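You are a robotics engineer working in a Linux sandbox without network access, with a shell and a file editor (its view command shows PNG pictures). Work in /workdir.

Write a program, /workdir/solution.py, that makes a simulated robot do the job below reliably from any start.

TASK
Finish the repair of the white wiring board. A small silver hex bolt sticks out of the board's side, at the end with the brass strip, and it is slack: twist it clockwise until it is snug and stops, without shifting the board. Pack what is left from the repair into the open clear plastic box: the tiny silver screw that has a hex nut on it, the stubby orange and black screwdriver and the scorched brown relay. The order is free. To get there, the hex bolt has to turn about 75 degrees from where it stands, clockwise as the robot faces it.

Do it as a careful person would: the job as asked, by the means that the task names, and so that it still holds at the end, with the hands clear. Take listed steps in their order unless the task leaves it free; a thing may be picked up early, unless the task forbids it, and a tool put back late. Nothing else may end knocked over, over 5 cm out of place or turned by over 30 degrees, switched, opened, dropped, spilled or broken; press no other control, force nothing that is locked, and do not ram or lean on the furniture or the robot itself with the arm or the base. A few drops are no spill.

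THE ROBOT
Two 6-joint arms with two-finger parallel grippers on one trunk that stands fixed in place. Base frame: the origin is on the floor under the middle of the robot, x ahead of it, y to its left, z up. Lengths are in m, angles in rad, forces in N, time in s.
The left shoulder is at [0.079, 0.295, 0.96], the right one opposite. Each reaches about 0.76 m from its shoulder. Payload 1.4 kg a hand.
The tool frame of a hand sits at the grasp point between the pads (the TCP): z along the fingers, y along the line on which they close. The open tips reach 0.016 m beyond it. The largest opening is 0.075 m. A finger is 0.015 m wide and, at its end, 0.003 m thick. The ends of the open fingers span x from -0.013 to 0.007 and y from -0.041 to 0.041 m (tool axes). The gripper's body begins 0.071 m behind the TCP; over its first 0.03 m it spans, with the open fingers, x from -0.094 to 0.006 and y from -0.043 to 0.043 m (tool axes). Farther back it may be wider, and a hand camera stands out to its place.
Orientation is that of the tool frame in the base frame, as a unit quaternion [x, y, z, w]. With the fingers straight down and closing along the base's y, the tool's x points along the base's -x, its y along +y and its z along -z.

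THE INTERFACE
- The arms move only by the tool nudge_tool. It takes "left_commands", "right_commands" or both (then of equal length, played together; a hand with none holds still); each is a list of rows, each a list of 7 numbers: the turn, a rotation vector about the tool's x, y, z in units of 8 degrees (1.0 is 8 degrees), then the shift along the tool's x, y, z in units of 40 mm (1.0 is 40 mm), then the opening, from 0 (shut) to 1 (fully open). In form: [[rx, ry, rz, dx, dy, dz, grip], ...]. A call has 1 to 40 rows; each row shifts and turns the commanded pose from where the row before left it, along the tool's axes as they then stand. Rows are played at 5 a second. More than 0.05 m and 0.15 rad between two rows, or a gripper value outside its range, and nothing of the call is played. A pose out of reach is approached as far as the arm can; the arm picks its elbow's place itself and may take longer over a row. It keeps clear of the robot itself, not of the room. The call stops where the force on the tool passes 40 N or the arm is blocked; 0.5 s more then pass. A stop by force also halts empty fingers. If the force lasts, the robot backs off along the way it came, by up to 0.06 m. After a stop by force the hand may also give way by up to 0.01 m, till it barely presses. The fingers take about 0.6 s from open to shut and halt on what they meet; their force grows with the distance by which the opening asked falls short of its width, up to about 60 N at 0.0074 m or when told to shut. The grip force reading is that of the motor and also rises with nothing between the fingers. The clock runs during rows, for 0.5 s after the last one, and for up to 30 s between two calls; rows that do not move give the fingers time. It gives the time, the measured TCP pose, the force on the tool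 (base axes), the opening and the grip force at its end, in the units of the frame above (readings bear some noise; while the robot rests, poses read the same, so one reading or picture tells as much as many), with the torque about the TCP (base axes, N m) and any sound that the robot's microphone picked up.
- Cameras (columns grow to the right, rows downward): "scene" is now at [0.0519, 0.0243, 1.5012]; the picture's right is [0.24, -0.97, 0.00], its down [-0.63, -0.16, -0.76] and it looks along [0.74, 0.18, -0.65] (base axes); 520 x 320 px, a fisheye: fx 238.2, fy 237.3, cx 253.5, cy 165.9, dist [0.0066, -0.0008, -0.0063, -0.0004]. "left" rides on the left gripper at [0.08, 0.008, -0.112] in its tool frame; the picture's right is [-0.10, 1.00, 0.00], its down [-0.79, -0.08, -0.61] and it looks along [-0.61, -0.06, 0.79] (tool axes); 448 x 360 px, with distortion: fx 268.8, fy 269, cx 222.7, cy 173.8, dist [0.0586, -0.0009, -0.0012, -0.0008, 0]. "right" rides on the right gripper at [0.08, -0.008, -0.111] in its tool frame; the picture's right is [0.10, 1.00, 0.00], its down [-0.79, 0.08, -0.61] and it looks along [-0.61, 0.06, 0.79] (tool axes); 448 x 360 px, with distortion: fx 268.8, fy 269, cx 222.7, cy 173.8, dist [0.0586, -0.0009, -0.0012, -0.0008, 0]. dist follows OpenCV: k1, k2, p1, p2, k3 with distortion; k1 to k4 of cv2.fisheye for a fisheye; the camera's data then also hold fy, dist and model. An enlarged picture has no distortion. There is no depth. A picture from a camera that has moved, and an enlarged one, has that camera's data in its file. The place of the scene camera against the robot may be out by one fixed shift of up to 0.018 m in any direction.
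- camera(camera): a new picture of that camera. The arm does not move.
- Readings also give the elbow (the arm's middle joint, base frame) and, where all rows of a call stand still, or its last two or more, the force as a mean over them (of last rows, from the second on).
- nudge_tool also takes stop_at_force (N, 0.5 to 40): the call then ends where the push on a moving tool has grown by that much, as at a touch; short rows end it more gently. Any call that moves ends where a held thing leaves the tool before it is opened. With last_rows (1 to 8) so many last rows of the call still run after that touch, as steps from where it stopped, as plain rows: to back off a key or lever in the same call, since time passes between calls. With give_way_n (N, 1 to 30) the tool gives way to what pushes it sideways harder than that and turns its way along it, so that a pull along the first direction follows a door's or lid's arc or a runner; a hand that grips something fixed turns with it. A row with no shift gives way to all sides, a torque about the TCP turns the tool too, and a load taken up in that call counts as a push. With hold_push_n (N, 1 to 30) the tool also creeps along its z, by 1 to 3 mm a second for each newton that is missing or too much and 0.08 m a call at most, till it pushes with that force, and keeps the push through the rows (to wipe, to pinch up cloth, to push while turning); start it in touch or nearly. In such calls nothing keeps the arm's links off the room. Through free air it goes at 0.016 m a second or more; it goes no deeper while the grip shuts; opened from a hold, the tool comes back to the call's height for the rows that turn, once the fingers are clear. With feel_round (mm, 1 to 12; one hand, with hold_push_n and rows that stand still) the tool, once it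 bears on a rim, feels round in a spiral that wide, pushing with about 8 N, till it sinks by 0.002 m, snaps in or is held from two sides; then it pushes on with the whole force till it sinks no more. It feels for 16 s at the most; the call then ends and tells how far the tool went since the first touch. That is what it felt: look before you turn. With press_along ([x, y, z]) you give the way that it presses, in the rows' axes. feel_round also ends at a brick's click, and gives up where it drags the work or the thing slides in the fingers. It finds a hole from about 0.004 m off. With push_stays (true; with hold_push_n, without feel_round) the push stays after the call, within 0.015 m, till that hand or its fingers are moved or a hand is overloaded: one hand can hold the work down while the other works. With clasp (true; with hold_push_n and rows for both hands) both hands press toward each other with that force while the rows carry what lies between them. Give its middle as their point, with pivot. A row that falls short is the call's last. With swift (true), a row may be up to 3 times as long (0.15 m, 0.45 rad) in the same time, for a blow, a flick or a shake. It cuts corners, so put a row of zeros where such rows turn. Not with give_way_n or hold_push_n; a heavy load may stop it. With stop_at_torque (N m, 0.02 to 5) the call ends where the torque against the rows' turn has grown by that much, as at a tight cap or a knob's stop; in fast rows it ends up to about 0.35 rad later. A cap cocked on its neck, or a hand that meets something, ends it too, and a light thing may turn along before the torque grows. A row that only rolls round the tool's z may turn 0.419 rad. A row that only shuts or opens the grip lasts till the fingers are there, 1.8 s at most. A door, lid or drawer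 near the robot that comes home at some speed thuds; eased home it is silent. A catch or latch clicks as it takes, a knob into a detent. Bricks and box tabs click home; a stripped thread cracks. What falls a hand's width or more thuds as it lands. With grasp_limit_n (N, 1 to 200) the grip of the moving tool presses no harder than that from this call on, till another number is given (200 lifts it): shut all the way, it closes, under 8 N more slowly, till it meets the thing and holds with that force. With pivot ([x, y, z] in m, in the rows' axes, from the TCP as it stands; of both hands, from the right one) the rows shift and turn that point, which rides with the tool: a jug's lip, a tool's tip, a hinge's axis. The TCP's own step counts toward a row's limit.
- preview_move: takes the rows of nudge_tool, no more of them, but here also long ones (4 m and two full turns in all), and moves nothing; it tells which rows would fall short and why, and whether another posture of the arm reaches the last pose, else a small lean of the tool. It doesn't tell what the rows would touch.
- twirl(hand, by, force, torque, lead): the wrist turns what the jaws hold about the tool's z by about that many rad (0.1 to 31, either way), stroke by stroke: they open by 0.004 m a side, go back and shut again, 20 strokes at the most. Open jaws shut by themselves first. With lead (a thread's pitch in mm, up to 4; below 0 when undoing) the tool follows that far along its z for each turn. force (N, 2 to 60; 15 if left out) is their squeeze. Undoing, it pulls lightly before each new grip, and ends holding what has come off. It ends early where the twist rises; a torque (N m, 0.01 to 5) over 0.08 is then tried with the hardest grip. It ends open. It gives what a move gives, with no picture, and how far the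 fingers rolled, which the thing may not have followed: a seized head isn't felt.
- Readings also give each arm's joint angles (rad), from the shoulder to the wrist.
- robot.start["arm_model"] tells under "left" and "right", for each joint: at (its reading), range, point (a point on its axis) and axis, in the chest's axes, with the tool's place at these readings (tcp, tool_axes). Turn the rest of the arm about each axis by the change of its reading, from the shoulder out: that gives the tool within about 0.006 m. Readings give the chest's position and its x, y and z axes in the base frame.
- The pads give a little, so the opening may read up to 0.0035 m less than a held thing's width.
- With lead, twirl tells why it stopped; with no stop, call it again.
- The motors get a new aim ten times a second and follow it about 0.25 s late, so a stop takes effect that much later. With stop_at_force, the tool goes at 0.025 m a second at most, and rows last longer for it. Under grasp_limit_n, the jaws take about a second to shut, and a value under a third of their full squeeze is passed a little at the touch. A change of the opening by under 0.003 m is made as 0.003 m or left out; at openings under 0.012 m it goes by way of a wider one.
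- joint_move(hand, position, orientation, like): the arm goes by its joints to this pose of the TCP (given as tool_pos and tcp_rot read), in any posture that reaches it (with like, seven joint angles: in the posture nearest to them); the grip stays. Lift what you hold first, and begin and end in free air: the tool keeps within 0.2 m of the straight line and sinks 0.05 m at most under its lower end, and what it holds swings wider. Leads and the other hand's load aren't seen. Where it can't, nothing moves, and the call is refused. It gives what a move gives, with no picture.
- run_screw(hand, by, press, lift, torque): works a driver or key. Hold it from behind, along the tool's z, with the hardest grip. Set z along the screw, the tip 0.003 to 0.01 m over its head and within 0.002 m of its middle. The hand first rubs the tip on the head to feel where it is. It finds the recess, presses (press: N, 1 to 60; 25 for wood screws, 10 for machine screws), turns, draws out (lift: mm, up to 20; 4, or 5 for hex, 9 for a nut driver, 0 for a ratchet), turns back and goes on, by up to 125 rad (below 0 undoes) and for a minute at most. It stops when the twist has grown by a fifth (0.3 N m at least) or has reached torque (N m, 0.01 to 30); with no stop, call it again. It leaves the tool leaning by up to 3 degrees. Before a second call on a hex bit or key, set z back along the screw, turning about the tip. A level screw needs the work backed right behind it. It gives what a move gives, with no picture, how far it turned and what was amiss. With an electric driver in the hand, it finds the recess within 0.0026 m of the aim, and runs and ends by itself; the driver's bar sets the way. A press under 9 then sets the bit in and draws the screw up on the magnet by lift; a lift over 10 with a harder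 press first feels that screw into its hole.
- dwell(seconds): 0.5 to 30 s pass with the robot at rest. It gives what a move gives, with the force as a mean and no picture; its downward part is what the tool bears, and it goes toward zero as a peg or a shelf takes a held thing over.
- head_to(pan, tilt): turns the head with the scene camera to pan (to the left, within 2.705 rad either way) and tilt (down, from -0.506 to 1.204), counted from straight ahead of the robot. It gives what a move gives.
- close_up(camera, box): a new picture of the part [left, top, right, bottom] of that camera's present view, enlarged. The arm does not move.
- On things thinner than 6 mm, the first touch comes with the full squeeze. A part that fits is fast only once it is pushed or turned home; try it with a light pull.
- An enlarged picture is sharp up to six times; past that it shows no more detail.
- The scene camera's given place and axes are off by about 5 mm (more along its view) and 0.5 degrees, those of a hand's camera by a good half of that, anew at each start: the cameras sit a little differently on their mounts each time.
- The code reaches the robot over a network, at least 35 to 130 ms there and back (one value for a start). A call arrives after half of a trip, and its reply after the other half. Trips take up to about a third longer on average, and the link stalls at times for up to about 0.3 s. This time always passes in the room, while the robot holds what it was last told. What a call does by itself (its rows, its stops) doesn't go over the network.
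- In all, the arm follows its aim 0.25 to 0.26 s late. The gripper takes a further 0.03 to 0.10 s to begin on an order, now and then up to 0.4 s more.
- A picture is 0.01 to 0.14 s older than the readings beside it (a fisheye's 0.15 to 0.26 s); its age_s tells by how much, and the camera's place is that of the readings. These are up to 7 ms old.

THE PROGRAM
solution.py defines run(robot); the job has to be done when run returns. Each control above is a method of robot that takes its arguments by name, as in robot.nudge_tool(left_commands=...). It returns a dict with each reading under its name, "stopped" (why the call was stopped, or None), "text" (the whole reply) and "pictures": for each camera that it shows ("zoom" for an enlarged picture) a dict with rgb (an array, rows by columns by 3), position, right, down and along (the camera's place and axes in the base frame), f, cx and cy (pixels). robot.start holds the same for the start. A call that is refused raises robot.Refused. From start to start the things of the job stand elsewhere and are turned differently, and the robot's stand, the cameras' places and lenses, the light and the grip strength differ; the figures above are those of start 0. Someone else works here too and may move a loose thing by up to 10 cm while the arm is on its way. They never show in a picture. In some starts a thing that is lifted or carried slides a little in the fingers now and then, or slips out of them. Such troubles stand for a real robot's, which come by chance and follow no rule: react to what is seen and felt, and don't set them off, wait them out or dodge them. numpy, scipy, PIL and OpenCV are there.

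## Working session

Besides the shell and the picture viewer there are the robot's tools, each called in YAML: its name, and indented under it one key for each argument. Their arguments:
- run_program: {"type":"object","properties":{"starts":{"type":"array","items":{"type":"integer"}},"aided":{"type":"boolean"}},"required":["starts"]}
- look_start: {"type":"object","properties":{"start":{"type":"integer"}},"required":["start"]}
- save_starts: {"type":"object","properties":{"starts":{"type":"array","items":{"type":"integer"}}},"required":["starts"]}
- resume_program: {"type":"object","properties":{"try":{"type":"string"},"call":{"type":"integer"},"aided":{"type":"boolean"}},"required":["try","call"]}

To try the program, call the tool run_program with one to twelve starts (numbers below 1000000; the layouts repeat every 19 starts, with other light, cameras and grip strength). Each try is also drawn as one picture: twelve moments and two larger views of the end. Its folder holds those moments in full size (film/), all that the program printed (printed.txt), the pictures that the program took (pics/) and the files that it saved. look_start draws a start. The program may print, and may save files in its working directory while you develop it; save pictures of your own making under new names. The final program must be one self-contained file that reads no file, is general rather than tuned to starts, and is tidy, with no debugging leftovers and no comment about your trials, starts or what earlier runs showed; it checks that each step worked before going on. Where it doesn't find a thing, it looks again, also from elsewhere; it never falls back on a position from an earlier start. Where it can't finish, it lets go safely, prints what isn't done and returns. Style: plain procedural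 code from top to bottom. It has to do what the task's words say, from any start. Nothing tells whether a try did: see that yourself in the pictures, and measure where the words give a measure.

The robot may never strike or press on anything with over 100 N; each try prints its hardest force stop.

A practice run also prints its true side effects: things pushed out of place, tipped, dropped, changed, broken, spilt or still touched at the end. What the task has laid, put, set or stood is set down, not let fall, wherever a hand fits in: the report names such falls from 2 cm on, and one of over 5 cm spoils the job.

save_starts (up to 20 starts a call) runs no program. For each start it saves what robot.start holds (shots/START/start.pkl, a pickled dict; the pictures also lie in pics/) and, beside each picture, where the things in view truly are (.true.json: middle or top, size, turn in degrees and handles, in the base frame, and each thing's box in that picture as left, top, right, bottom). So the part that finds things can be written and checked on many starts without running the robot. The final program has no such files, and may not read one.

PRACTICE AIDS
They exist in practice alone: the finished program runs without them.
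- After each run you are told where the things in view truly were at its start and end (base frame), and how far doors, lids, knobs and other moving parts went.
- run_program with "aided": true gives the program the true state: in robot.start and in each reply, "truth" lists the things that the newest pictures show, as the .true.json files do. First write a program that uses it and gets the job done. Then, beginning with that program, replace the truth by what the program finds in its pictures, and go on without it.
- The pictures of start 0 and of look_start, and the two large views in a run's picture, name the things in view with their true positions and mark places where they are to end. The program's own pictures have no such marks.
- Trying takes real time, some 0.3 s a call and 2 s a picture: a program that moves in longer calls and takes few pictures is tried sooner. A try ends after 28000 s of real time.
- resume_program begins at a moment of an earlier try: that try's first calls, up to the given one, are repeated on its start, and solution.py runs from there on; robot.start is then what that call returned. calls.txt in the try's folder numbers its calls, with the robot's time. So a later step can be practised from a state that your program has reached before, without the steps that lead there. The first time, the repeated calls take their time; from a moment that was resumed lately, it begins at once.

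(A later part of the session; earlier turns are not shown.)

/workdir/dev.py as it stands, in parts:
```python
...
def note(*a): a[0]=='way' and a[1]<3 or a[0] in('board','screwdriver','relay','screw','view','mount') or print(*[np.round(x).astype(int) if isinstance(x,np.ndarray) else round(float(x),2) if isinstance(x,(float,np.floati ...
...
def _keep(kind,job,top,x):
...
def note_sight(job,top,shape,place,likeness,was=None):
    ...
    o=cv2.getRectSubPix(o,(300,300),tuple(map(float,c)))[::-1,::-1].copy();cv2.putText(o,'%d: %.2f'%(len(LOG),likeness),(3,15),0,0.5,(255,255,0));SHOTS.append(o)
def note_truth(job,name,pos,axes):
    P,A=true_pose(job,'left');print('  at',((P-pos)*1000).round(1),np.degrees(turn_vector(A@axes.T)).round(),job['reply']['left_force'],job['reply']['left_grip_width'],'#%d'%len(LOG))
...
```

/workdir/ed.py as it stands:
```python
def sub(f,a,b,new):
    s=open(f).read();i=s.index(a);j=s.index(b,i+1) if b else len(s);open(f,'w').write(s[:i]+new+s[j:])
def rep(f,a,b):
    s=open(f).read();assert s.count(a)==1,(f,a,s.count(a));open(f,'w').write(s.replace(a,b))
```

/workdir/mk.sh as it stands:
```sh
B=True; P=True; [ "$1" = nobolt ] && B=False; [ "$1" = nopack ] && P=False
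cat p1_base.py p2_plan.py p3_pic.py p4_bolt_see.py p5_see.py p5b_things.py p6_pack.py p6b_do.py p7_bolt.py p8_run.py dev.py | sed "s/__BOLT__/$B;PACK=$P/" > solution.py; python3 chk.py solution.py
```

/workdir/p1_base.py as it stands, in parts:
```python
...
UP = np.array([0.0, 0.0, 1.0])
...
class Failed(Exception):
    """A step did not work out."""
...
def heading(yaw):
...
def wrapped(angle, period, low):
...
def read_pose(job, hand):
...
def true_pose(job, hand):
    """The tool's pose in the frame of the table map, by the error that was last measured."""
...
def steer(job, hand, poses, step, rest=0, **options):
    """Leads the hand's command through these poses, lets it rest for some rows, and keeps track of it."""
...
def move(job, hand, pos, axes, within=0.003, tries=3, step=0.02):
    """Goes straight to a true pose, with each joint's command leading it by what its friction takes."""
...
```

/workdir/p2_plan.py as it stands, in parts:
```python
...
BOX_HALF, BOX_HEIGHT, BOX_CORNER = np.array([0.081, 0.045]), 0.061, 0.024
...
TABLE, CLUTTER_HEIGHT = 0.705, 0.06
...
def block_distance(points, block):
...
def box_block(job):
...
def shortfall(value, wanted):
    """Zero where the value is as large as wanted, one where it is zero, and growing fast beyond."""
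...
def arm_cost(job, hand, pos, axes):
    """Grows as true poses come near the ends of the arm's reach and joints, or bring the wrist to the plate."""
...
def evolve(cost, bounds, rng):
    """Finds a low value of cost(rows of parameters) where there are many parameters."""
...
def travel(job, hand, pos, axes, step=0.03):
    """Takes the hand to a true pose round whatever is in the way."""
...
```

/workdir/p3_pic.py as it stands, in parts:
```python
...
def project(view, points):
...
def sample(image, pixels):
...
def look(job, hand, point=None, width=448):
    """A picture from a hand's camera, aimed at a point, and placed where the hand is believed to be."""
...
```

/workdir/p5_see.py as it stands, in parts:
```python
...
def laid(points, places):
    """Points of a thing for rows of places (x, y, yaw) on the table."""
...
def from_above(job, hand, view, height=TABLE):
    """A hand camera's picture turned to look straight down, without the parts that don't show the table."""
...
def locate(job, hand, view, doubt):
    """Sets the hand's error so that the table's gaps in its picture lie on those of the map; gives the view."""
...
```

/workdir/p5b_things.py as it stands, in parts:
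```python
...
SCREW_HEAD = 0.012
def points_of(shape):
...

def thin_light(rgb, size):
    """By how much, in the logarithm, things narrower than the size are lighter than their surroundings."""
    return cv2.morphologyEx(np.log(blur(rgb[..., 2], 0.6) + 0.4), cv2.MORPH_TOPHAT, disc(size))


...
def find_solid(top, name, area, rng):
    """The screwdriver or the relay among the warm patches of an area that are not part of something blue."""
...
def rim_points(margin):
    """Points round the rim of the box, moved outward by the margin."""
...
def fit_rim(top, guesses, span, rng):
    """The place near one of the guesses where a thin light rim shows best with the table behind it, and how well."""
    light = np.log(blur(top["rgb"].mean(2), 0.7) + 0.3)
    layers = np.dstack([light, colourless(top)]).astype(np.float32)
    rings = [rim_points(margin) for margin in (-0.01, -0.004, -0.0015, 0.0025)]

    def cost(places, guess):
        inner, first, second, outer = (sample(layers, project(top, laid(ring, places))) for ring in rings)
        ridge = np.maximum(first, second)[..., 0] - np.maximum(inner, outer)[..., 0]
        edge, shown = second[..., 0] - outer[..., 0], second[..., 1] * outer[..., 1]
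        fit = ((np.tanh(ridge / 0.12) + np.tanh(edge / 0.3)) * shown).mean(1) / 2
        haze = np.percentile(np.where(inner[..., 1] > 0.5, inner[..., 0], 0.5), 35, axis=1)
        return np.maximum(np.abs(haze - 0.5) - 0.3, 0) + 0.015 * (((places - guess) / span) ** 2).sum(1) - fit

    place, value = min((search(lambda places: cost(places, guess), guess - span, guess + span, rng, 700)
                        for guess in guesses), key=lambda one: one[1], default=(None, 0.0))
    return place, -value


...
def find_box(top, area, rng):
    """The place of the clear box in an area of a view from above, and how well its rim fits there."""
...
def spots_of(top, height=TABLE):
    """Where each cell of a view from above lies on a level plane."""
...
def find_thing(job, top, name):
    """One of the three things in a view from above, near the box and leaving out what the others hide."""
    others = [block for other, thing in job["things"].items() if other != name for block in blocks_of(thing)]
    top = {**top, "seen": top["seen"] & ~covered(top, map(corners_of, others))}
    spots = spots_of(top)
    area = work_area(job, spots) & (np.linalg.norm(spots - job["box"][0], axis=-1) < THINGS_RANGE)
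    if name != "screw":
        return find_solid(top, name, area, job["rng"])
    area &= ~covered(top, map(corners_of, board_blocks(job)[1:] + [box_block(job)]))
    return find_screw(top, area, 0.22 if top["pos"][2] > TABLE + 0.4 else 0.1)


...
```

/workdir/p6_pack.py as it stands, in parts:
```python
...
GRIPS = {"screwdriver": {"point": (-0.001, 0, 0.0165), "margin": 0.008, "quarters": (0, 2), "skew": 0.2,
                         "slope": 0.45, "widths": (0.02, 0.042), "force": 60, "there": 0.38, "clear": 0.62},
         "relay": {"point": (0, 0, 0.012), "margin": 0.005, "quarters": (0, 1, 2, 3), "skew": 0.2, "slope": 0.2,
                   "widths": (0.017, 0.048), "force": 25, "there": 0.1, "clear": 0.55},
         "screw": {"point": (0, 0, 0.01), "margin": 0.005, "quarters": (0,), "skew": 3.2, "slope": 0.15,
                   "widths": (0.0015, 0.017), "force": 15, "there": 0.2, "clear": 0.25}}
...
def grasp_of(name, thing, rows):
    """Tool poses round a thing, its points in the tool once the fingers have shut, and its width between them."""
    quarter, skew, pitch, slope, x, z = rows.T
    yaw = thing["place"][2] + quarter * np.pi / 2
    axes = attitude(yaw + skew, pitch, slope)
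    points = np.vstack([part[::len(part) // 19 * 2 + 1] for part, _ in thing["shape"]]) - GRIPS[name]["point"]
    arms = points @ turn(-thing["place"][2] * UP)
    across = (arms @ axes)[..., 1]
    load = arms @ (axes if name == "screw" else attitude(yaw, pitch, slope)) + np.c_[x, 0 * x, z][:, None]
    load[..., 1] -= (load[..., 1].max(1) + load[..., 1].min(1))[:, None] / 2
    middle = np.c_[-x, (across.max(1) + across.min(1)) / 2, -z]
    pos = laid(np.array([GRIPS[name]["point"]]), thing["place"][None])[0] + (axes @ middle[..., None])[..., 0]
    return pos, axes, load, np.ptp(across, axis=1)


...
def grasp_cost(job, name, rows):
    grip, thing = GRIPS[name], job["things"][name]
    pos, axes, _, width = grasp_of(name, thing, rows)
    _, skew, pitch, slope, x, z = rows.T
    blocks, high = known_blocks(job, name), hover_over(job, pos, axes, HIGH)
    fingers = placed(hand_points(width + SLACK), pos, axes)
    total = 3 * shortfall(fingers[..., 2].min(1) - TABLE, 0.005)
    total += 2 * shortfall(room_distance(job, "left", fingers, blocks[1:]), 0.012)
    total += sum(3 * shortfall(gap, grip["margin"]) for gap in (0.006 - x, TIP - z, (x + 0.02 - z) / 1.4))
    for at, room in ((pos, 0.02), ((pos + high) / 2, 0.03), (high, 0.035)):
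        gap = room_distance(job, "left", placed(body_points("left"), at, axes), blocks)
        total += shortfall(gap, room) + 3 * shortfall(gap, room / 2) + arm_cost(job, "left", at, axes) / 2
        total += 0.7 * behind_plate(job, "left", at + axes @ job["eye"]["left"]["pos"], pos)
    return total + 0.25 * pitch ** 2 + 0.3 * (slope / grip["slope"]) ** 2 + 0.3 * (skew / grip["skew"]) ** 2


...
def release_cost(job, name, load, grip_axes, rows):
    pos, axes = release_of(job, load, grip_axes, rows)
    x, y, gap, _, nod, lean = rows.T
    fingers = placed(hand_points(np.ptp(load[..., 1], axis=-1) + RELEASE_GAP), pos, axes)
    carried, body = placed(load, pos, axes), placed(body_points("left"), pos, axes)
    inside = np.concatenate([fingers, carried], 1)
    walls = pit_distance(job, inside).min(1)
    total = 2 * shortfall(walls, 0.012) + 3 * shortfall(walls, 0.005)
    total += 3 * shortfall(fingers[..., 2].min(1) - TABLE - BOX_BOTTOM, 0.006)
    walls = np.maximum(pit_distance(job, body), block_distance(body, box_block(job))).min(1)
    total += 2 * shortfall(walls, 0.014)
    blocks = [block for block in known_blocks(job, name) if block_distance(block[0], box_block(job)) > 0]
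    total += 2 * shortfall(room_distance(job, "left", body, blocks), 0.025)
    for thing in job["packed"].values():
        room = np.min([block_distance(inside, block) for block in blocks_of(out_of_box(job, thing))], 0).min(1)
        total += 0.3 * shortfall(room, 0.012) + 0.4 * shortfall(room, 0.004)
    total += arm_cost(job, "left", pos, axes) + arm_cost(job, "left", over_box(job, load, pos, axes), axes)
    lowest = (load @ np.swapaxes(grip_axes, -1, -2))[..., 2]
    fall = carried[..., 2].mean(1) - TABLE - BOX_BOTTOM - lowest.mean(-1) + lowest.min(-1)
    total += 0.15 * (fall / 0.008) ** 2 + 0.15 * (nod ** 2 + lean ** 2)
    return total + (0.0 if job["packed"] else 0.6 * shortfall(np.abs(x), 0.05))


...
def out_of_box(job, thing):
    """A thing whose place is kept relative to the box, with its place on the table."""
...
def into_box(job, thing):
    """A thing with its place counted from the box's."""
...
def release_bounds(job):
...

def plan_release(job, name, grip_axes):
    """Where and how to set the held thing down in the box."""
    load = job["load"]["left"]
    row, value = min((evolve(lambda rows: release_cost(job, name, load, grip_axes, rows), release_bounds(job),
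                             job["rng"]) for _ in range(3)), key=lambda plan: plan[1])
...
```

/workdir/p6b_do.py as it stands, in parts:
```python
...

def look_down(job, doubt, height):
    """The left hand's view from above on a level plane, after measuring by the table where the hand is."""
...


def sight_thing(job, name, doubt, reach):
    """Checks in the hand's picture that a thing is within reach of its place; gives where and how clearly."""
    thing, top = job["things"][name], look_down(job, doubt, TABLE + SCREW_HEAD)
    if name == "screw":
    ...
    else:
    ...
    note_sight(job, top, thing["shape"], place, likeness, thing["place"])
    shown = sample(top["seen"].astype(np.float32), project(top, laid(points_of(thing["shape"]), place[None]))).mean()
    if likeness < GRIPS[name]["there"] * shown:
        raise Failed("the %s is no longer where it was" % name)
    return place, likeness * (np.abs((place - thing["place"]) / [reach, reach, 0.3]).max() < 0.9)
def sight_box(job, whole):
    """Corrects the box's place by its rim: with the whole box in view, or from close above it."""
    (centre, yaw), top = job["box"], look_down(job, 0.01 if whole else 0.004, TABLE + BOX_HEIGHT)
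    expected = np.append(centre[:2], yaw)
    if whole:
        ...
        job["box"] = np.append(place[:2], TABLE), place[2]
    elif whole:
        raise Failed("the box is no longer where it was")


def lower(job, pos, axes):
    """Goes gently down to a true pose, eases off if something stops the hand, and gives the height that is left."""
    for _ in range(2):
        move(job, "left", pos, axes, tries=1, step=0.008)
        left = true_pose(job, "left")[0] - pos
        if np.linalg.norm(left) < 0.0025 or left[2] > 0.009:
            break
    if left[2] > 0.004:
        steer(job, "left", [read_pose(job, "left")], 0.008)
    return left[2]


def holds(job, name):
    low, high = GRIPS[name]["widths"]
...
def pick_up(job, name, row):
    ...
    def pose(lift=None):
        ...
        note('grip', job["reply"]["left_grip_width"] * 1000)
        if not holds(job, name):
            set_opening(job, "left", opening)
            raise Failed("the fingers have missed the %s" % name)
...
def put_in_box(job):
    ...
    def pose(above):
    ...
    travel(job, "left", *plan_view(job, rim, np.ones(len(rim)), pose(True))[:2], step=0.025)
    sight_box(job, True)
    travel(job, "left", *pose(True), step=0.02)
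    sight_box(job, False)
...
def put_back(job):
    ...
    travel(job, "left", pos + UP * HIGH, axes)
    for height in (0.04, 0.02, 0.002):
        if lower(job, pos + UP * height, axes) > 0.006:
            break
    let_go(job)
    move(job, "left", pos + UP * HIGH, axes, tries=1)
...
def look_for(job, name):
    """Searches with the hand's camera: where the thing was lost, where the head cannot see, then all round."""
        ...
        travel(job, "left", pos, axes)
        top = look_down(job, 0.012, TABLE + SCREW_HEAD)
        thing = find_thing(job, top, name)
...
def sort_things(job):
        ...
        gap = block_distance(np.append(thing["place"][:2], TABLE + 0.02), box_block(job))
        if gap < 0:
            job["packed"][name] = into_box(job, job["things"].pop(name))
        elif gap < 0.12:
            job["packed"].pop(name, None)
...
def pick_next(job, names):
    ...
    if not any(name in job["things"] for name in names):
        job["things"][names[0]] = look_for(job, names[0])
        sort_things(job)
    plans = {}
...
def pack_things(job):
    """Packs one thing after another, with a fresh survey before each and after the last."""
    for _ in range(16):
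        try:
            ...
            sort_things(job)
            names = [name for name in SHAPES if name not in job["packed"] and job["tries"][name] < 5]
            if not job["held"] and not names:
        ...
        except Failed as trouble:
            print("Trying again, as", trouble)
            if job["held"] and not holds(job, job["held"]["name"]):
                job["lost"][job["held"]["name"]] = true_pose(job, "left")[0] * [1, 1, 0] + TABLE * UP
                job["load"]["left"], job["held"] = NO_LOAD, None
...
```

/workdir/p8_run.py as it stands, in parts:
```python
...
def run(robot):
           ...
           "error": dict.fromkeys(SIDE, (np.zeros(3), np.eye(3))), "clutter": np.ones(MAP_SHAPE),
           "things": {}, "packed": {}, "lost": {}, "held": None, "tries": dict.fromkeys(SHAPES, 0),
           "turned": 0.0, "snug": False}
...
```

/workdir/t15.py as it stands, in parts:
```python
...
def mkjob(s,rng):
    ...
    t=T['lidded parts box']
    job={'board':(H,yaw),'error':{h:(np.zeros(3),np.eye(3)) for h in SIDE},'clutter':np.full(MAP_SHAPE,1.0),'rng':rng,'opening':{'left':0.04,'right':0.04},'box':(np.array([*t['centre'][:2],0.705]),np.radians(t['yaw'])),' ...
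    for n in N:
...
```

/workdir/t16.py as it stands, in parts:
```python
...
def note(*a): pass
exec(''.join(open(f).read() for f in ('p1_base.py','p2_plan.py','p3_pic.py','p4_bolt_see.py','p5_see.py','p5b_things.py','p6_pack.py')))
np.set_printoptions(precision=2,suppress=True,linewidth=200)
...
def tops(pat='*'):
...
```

```bash
cd /workdir && cat > t29.py <<'E'
exec(open('t16.py').read())
rng=np.random.default_rng(1)
for run,kind,i,top,job,x in tops('*'):
    if kind=='sight' and x[0] is not None and len(x[0][0][0])==70:
        centre,yaw=job['box'];expected=np.append(centre[:2],yaw)
        near=np.linalg.norm((spots_of(top,TABLE+BOX_HEIGHT)-centre)[...,:2],axis=-1)<0.12
        p,l=find_box(top,near,rng);p[2]=wrapped(p[2],np.pi,yaw-np.pi/2)
        q,m=fit_rim(top,[expected],np.array([0.01,0.01,0.05]),rng)
        print(run,i,'%.2f'%x[2],((p-expected)*[1000,1000,57]).round(),'%.2f'%l,((q-expected)*[1000,1000,57]).round(),'%.2f'%m)
E
python3 t29.py > o0.txt; python3 - <<'E'
from ed import *
rep('p5b_things.py','''        return np.maximum(np.abs(haze - 0.5) - 0.3, 0) + 0.015''','''        return np.abs(haze - np.clip(haze, 0.2, haziest)) + 0.015''')
rep('p5b_things.py','''    rings = [rim_points(margin) for margin in (-0.01, -0.004, -0.0015, 0.0025)]
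''','''    rings = [rim_points(margin) for margin in (-0.01, -0.004, -0.0015, 0.0025)]
    haziest = 0.8 if from_head(top) else 2.0
''')
rep('p5b_things.py','0.22 if top["pos"][2] > TABLE + 0.4 else 0.1','0.22 if from_head(top) else 0.1')
rep('p5b_things.py','def thin_light','''def from_head(top):
    return top["pos"][2] > TABLE + 0.5


def thin_light''')
E
python3 t29.py > o1.txt; paste o0.txt o1.txt | awk '{$1=$1};1' | sed 's/\[ /[/g; s/\. / /g; s/\.\]/]/g' | cut -c1-150
```

```text
012_start3 66 0.74 [0 1 -0] 0.74 [0 1 -0] 0.74 012_start3 66 0.74 [0 1 -0] 0.74 [0 1 -0] 0.74
012_start3 70 0.37 [1 1 -2] 0.38 [1 0 -1] 0.38 012_start3 70 0.37 [1 1 -2] 0.38 [1 0 -1] 0.38
012_start3 106 0.62 [-1 1 -0] 0.62 [-1 0 -0] 0.62 012_start3 106 0.62 [-1 1 -0] 0.62 [-1 0 -0] 0.62
012_start3 109 0.60 [0 0 0] 0.60 [0 0 0] 0.60 012_start3 109 0.60 [0 0 0] 0.60 [0 0 0] 0.60
012_start3 146 0.81 [-0 1 0] 0.81 [-0 0 0] 0.81 012_start3 146 0.81 [-0 1 0] 0.81 [-0 0 0] 0.81
012_start3 149 0.45 [0 2 -1] 0.45 [1 2 -1] 0.46 012_start3 149 0.45 [0 2 -1] 0.45 [1 2 -1] 0.46
013_start0 80 0.74 [0 2 -1] 0.74 [0 2 -1] 0.74 013_start0 80 0.74 [0 2 -1] 0.74 [0 2 -1] 0.74
013_start0 82 0.32 [2 -2 0] 0.32 [3 -2 1] 0.32 013_start0 82 0.32 [2 -2 0] 0.32 [3 -2 1] 0.32
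013_start0 116 0.65 [-0 2 0] 0.65 [-0 2 0] 0.65 013_start0 116 0.65 [-0 2 0] 0.65 [-0 2 0] 0.65
013_start0 118 0.59 [1 -0 -0] 0.59 [1 -0 -0] 0.59 013_start0 118 0.59 [1 -0 -0] 0.59 [1 -0 -0] 0.59
013_start0 147 0.52 [-3 -2 0] 0.52 [-3 -2 1] 0.52 013_start0 147 0.52 [-3 -2 0] 0.52 [-3 -2 1] 0.52
013_start0 149 0.30 [-3 -0 0] 0.30 [7 4 -0] 0.31 013_start0 149 0.30 [-3 -0 0] 0.30 [7 4 -0] 0.31
013_start10 35 0.52 [-1 -0 -2] 0.52 [-1 -0 -2] 0.51 013_start10 35 0.52 [-1 -0 -2] 0.52 [-1 -0 -2] 0.51
013_start10 37 0.44 [-1 1 2] 0.44 [-1 1 2] 0.45 013_start10 37 0.44 [-1 1 2] 0.44 [-1 1 2] 0.45
013_start10 65 0.59 [1 2 -1] 0.59 [1 2 -1] 0.59 013_start10 65 0.59 [1 2 -1] 0.59 [1 2 -1] 0.59
013_start10 67 0.53 [0 0 0] 0.53 [0 0 0] 0.53 013_start10 67 0.53 [0 0 0] 0.53 [0 0 0] 0.53
013_start10 98 0.38 [2 -0 -2] 0.38 [3 1 -1] 0.37 013_start10 98 0.38 [2 1 -1] 0.57 [2 1 -1] 0.57
013_start10 100 0.66 [1 0 1] 0.66 [1 0 1] 0.66 013_start10 100 0.66 [1 0 1] 0.66 [1 0 1] 0.66
013_start2 36 0.44 [1 -1 -1] 0.44 [1 0 -0] 0.46 013_start2 36 0.44 [1 -1 -1] 0.44 [1 0 -0] 0.46
013_start2 38 0.10 [-33 -92 -36] 0.13 [-4 -3 2] 0.12 013_start2 38 0.10 [-33 -92 -36] 0.13 [-4 -3 2] 0.12
013_start2 71 0.64 [2 7 3] 0.64 [2 7 3] 0.61 013_start2 71 0.64 [2 7 3] 0.64 [2 7 3] 0.61
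013_start2 73 0.33 [-0 -94 -45] 0.17 [-3 -0 1] 0.33 013_start2 73 0.33 [-0 -94 -45] 0.17 [-3 -0 1] 0.33
013_start2 107 0.62 [1 -3 -0] 0.62 [1 -3 -0] 0.63 013_start2 107 0.62 [1 -3 -0] 0.62 [1 -3 -0] 0.63
013_start2 109 0.39 [-3 -0 -3] 0.41 [-3 1 -2] 0.40 013_start2 109 0.39 [-3 -0 -3] 0.41 [-3 1 -2] 0.40
013_start4 34 0.75 [-1 -0 -1] 0.75 [-1 -0 -1] 0.75 013_start4 34 0.75 [-1 1 -1] 0.77 [-1 1 -1] 0.77
013_start4 36 0.44 [1 2 -1] 0.44 [-1 2 1] 0.44 013_start4 36 0.44 [1 2 -1] 0.44 [-1 2 1] 0.44
013_start4 90 0.57 [-0 2 2] 0.57 [0 1 -1] 0.57 013_start4 90 0.57 [-0 2 2] 0.57 [0 1 -1] 0.57
013_start4 92 0.38 [2 -3 -1] 0.39 [2 -3 -1] 0.39 013_start4 92 0.38 [2 -3 -1] 0.39 [2 -3 -1] 0.39
013_start4 120 0.76 [-0 1 -1] 0.76 [-0 1 -1] 0.77 013_start4 120 0.76 [-0 1 -1] 0.76 [-0 1 -1] 0.77
013_start4 122 0.57 [1 -1 1] 0.57 [0 -0 -1] 0.57 013_start4 122 0.57 [1 -1 1] 0.57 [0 -0 -1] 0.57
014_start1 35 0.29 [-34 26 80] 0.29 [8 -7 -2] 0.11 014_start1 35 0.29 [-0 -7 -3] 0.32 [-1 -7 0] 0.34
014_start1 49 0.35 [-2 1 2] 0.35 [-1 1 0] 0.35 014_start1 49 0.35 [-2 1 2] 0.35 [-1 1 0] 0.35
014_start1 51 0.21 [67 -74 5] 0.17 [-1 -3 -1] 0.21 014_start1 51 0.21 [67 -74 5] 0.17 [-1 -3 -1] 0.21
014_start1 83 0.55 [2 2 2] 0.55 [2 2 2] 0.54 014_start1 83 0.55 [2 2 2] 0.55 [2 2 2] 0.54
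014_start1 85 0.41 [-2 -0 -4] 0.36 [-2 -1 -2] 0.43 014_start1 85 0.41 [-2 -0 -4] 0.36 [-2 -1 -2] 0.43
014_start1 116 0.63 [-1 2 -0] 0.63 [-1 2 -0] 0.64 014_start1 116 0.63 [-1 2 -0] 0.63 [-1 2 -0] 0.64
014_start1 118 0.34 [-61 -56 83] 0.23 [1 -1 0] 0.34 014_start1 118 0.34 [-61 -56 83] 0.23 [1 -1 0] 0.34
014_start14 34 0.38 [-6 -2 0] 0.38 [-6 -2 0] 0.38 014_start14 34 0.38 [-7 -1 1] 0.51 [-7 -1 1] 0.50
014_start14 36 0.45 [5 6 3] 0.46 [4 5 -0] 0.45 014_start14 36 0.45 [5 6 3] 0.46 [4 5 -0] 0.45
014_start14 66 0.39 [-0 1 0] 0.39 [2 -1 1] 0.39 014_start14 66 0.39 [-0 1 0] 0.39 [1 -0 0] 0.39
014_start14 68 0.25 [95 -68 -81] 0.24 [-1 1 1] 0.25 014_start14 68 0.25 [95 -68 -81] 0.24 [-1 1 1] 0.25
014_start14 98 0.73 [-1 2 -2] 0.73 [0 3 1] 0.73 014_start14 98 0.73 [-1 2 -2] 0.73 [0 3 1] 0.73
014_start14 100 0.48 [-5 7 1] 0.47 [-1 3 0] 0.49 014_start14 100 0.48 [-5 7 1] 0.47 [-1 3 0] 0.49
014_start16 36 0.59 [0 2 0] 0.59 [0 2 0] 0.59 014_start16 36 0.59 [0 2 0] 0.59 [0 2 0] 0.59
014_start16 38 0.19 [7 5 3] 0.17 [-5 -1 0] 0.19 014_start16 38 0.19 [7 5 3] 0.17 [-5 -1 0] 0.19
014_start16 82 0.75 [-0 0 -1] 0.75 [-0 0 -1] 0.75 014_start16 82 0.75 [-0 0 -1] 0.75 [-0 0 -1] 0.75
014_start16 84 0.32 [9 -3 -0] 0.33 [2 -6 -0] 0.33 014_start16 84 0.32 [9 -3 -0] 0.33 [2 -6 -0] 0.33
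014_start16 113 0.62 [-1 3 1] 0.62 [-1 3 1] 0.63 014_start16 113 0.62 [-1 3 1] 0.62 [-1 3 1] 0.63
014_start16 115 0.45 [2 -2 -1] 0.45 [2 -2 -1] 0.46 014_start16 115 0.45 [2 -2 -1] 0.45 [2 -2 -1] 0.46
014_start16 147 0.74 [-0 2 -1] 0.73 [-0 2 -1] 0.73 014_start16 147 0.74 [-0 2 -1] 0.73 [-0 2 -1] 0.73
014_start16 149 0.30 [0 0 3] 0.34 [1 1 3] 0.33 014_start16 149 0.30 [0 0 3] 0.34 [1 1 3] 0.33
014_start9 34 0.76 [-1 0 1] 0.76 [-1 0 1] 0.76 014_start9 34 0.76 [-1 0 1] 0.76 [-1 0 1] 0.76
014_start9 36 0.49 [1 1 1] 0.49 [1 1 1] 0.49 014_start9 36 0.49 [1 1 1] 0.49 [1 1 1] 0.49
014_start9 68 0.70 [-4 7 2] 0.70 [-4 7 2] 0.68 014_start9 68 0.70 [-4 7 2] 0.70 [-4 7 2] 0.68
014_start9 70 0.59 [-0 2 0] 0.59 [-0 2 0] 0.59 014_start9 70 0.59 [-0 2 0] 0.59 [-0 2 0] 0.59
014_start9 99 0.89 [1 -0 1] 0.89 [0 0 0] 0.89 014_start9 99 0.89 [1 -0 1] 0.89 [0 0 0] 0.89
014_start9 101 0.55 [-0 2 -1] 0.55 [-0 2 -1] 0.55 014_start9 101 0.55 [-0 2 -1] 0.55 [-0 2 -1] 0.55
```

```bash
cd /workdir && python3 - <<'E'
from ed import *
f='p6b_do.py'
sub(f,'def look_down','def sight_thing','''def look_down(job, doubt, heights=(TABLE + SCREW_HEAD,)):
    """The left hand's view from above on level planes, after measuring by the table where the hand is."""
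    view = look(job, "left")
    view = locate(job, "left", view, doubt) or view
    return [from_above(job, "left", view, height) for height in heights]


''')
rep(f,'thing, top = job["things"][name], look_down(job, doubt, TABLE + SCREW_HEAD)','thing, top = job["things"][name], look_down(job, doubt)[0]')
rep(f,'top = look_down(job, 0.012, TABLE + SCREW_HEAD)','top = look_down(job, 0.012)[0]')
rep(f,'''    (centre, yaw), top = job["box"], look_down(job, 0.01 if whole else 0.004, TABLE + BOX_HEIGHT)
''','''    top, floor = look_down(job, 0.01 if whole else 0.004, (TABLE + BOX_HEIGHT, TABLE + SCREW_HEAD))
    centre, yaw = job["box"]
''')
rep(f,'''        raise Failed("the box is no longer where it was")
''','''        raise Failed("the box is no longer where it was")
    return floor


def sight_packed(job, top):
    """Corrects the places of the larger things that lie in the box."""
    inside = block_distance(spots_of(top, TABLE + SCREW_HEAD), box_block(job)) < 0
    for name in [name for name in job["packed"] if name != "screw"]:
        thing = find_solid(top, name, inside, job["rng"])
        note_packed(job, top, name, thing)
        if thing and thing["likeness"] > GRIPS[name]["clear"]:
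            job["packed"][name] = into_box(job, thing)
''')
sub(f,'    sight_box(job, True)\n','        if not holds(job, name):\n            raise Failed("the %s has slipped','''    sight_packed(job, sight_box(job, True))
    row = plan_release(job, name, grip_axes, row)
    travel(job, "left", *pose(True), step=0.02)
    sight_box(job, False)
    pos, axes = pose(False)
    try:
        move(job, "left", pos + UP * (BOX_HEIGHT + 0.01 - row[0, 2]), axes, within=0.002, step=0.012)
        short = lower(job, pos, axes, (0.028, 0.014, 0.0))
        note_truth(job, name, pos, axes)
        if short > 0.036:
            raise Failed("the hand has met the rim of the box")
        if short > max(0.018 - row[0, 2], 0.008) and len(job["snags"]) < 3:
            job["snags"].append(row[0, :2])
            raise Failed("something in the box is in the way")
''')
sub(f,'def lower','def holds','''def lower(job, pos, axes, heights=(0.0,)):
    """Goes gently down by stages to a true pose, eases off if something stops the hand; gives the height left."""
    for height in heights:
        for _ in range(2):
            move(job, "left", pos + UP * height, axes, tries=1, step=0.008)
            short = true_pose(job, "left")[0] - pos - UP * height
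            if np.linalg.norm(short) < 0.0025 or short[2] > 0.009:
                break
        if short[2] > 0.004:
            steer(job, "left", [read_pose(job, "left")], 0.008)
        if short[2] > 0.006:
            break
    return height + short[2]


''')
rep(f,'''    for height in (0.04, 0.02, 0.002):
        if lower(job, pos + UP * height, axes) > 0.006:
            break
''','''    lower(job, pos, axes, (0.04, 0.02, 0.002))
''')
rep(f,'''        if gap < 0:
            job["packed"][name] = into_box(job, job["things"].pop(name))
''','''        if gap < 0:
            job["packed"].setdefault(name, into_box(job, job["things"].pop(name)))
''')
rep(f,'''            print("Trying again, as", trouble)
''','''            print("Trying again, as", trouble)
            job["reply"] = job["robot"].dwell(seconds=1.5)
''')
f='p6_pack.py'
rep(f,'''    _, skew, pitch, slope, x, z = rows.T
    blocks, high''','''    quarter, skew, pitch, slope, x, z = rows.T
    blocks, high''')
rep(f,'''    return total + 0.25 * pitch ** 2 + 0.3 * (slope / grip["slope"]) ** 2 + 0.3 * (skew / grip["skew"]) ** 2
''','''    total += 0.3 * (slope / grip["slope"]) ** 2 + 0.3 * (skew / grip["skew"]) ** 2
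    return total + 0.25 * pitch ** 2 + 0.3 * (quarter % 2)
''')
rep(f,'''    total += arm_cost(job, "left", pos, axes) + arm_cost(job, "left", over_box''','''    total += sum(3 * shortfall(np.hypot(x - snag[0], y - snag[1]), 0.04) for snag in job["snags"])
    total += arm_cost(job, "left", pos, axes) + arm_cost(job, "left", over_box''')
sub(f,'def plan_release',None,'''def plan_release(job, name, grip_axes, earlier=None):
    """Where and how to set the held thing down in the box; an earlier plan is kept while it is nearly as good."""
    def cost(rows):
        return release_cost(job, name, job["load"]["left"], grip_axes, rows)

    row, value = min((evolve(cost, release_bounds(job), job["rng"]) for _ in range(3)), key=lambda plan: plan[1])
    note('release plan', row * [1000, 1000, 1000, 57.3, 57.3, 57.3], value, *(cost(earlier) if earlier is not None else []))
    if value > 15:
        raise Failed("the hand cannot set the %s down in the box" % name)
    return earlier if earlier is not None and cost(earlier)[0] < value + 0.05 else row[None]
''')
rep('p8_run.py','"things": {}, "packed": {}, "lost": {},','"things": {}, "packed": {}, "snags": [], "lost": {},')
rep('dev.py',"def note_truth","""def note_packed(job,top,name,thing):
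    _keep('packed',job,top,name);was=out_of_box(job,job['packed'][name])
    if thing: note_sight(job,top,thing['shape'],thing['place'],thing['likeness'],was['place'])
    else: note_sight(job,top,was['shape'],was['place'],0.0)
def note_truth""")
rep('t15.py',"'packed':{},","'packed':{},'snags':[],")
E
sh mk.sh; sed -n '/^def put_in_box/,/^def put_back/p' p6b_do.py
```

```text
unused ['NM', 'VERB', 'tag'] 1636 lines
def put_in_box(job):
    """Carries the held thing over the box, looks at the rim, and sets the thing down on the box's floor."""
    held, load = job["held"], job["load"]["left"]
    name, (grip_pos, grip_axes) = held["name"], held["pose"]
    row = plan_release(job, name, grip_axes)

    def pose(above):
        pos, axes = (value[0] for value in release_of(job, load, grip_axes, row))
        return over_box(job, load, pos, axes) if above else pos, axes

    rim = laid(rim_points(0.0), np.append(job["box"][0][:2], job["box"][1])[None])[0]
    travel(job, "left", *plan_view(job, rim, np.ones(len(rim)), pose(True))[:2], step=0.025)
    sight_packed(job, sight_box(job, True))
    row = plan_release(job, name, grip_axes, row)
    travel(job, "left", *pose(True), step=0.02)
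    sight_box(job, False)
    pos, axes = pose(False)
    try:
        move(job, "left", pos + UP * (BOX_HEIGHT + 0.01 - row[0, 2]), axes, within=0.002, step=0.012)
        short = lower(job, pos, axes, (0.028, 0.014, 0.0))
        note_truth(job, name, pos, axes)
        if short > 0.036:
            raise Failed("the hand has met the rim of the box")
        if short > max(0.018 - row[0, 2], 0.008) and len(job["snags"]) < 3:
            job["snags"].append(row[0, :2])
            raise Failed("something in the box is in the way")
        if not holds(job, name):
            raise Failed("the %s has slipped from the fingers" % name)
        let_go(job)
        note_truth(job, name, pos, axes)
        along = axes @ grip_axes.T @ heading(held["place"][2])
        job["packed"][name] = into_box(job, {**held, "place": np.append(pos[:2], np.arctan2(along[1], along[0]))})
    finally:
        move(job, "left", *pose(True), tries=1, step=0.012)


def put_back(job):
```

```bash
cd /workdir && cat > t30.py <<'E'
exec(open('t16.py').read())
rng=np.random.default_rng(1);G=[];B=[]
for run,kind,i,top,job,x in tops('*'):
    if kind=='sight' and x[0] is not None and len(x[0][0][0])==70:
        centre,yaw=job['box'];expected=np.append(centre[:2],yaw)
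        def f(e):
            q,m=fit_rim(top,[e],np.array([0.007,0.007,0.02]),rng)
            sh=sample(top['seen'].astype(np.float32),project(top,laid(rim_points(0),q[None]))).mean()
            return m,sh,m/max(sh,0.01)
        G.append(f(expected))
        for k in range(3): B.append(f(expected+heading(rng.uniform(0,7))*rng.uniform(0.04,0.1)))
G=np.array(G);B=np.array(B);print(G[np.argsort(G[:,2])][:8].round(2));B=B[B[:,1]>0.2];print(np.percentile(B[:,2],[50,75,90,95,99]).round(2))
E
python3 t30.py
```

```text
[[0.1  0.36 0.28]
 [0.25 0.67 0.37]
 [0.32 0.74 0.43]
 [0.39 0.84 0.46]
 [0.38 0.78 0.48]
 [0.39 0.8  0.48]
 [0.33 0.68 0.48]
 [0.33 0.68 0.49]]
[0.04 0.17 0.26 0.32 0.45]
```

```bash
cd /workdir && python3 - <<'E'
from ed import *
f='p6b_do.py'
rep(f,'''    shown = sample(top["seen"].astype(np.float32), project(top, laid(points_of(thing["shape"]), place[None]))).mean()
    if likeness < GRIPS[name]["there"] * shown:
''','''    if likeness < GRIPS[name]["there"] * share_seen(top, points_of(thing["shape"]), place):
''')
rep(f,'def sight_thing','''def share_seen(top, points, place):
    return sample(top["seen"].astype(np.float32), project(top, laid(points, place[None]))).mean()


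def sight_thing''')
rep(f,'    elif whole:\n','    elif whole or likeness < 0.22 * share_seen(top, rim_points(0.0), place):\n')
rep(f,'''        job["things"][names[0]] = look_for(job, names[0])
''','''        job["tries"][names[0]] += 1
        job["things"][names[0]] = look_for(job, names[0])
''')
rep(f,'job["tries"][name] < 5]','job["tries"][name] < 6]')
rep(f,'for _ in range(16):','for _ in range(24):')
E
sh mk.sh
```

```text
unused ['NM', 'VERB', 'tag'] 1640 lines
```

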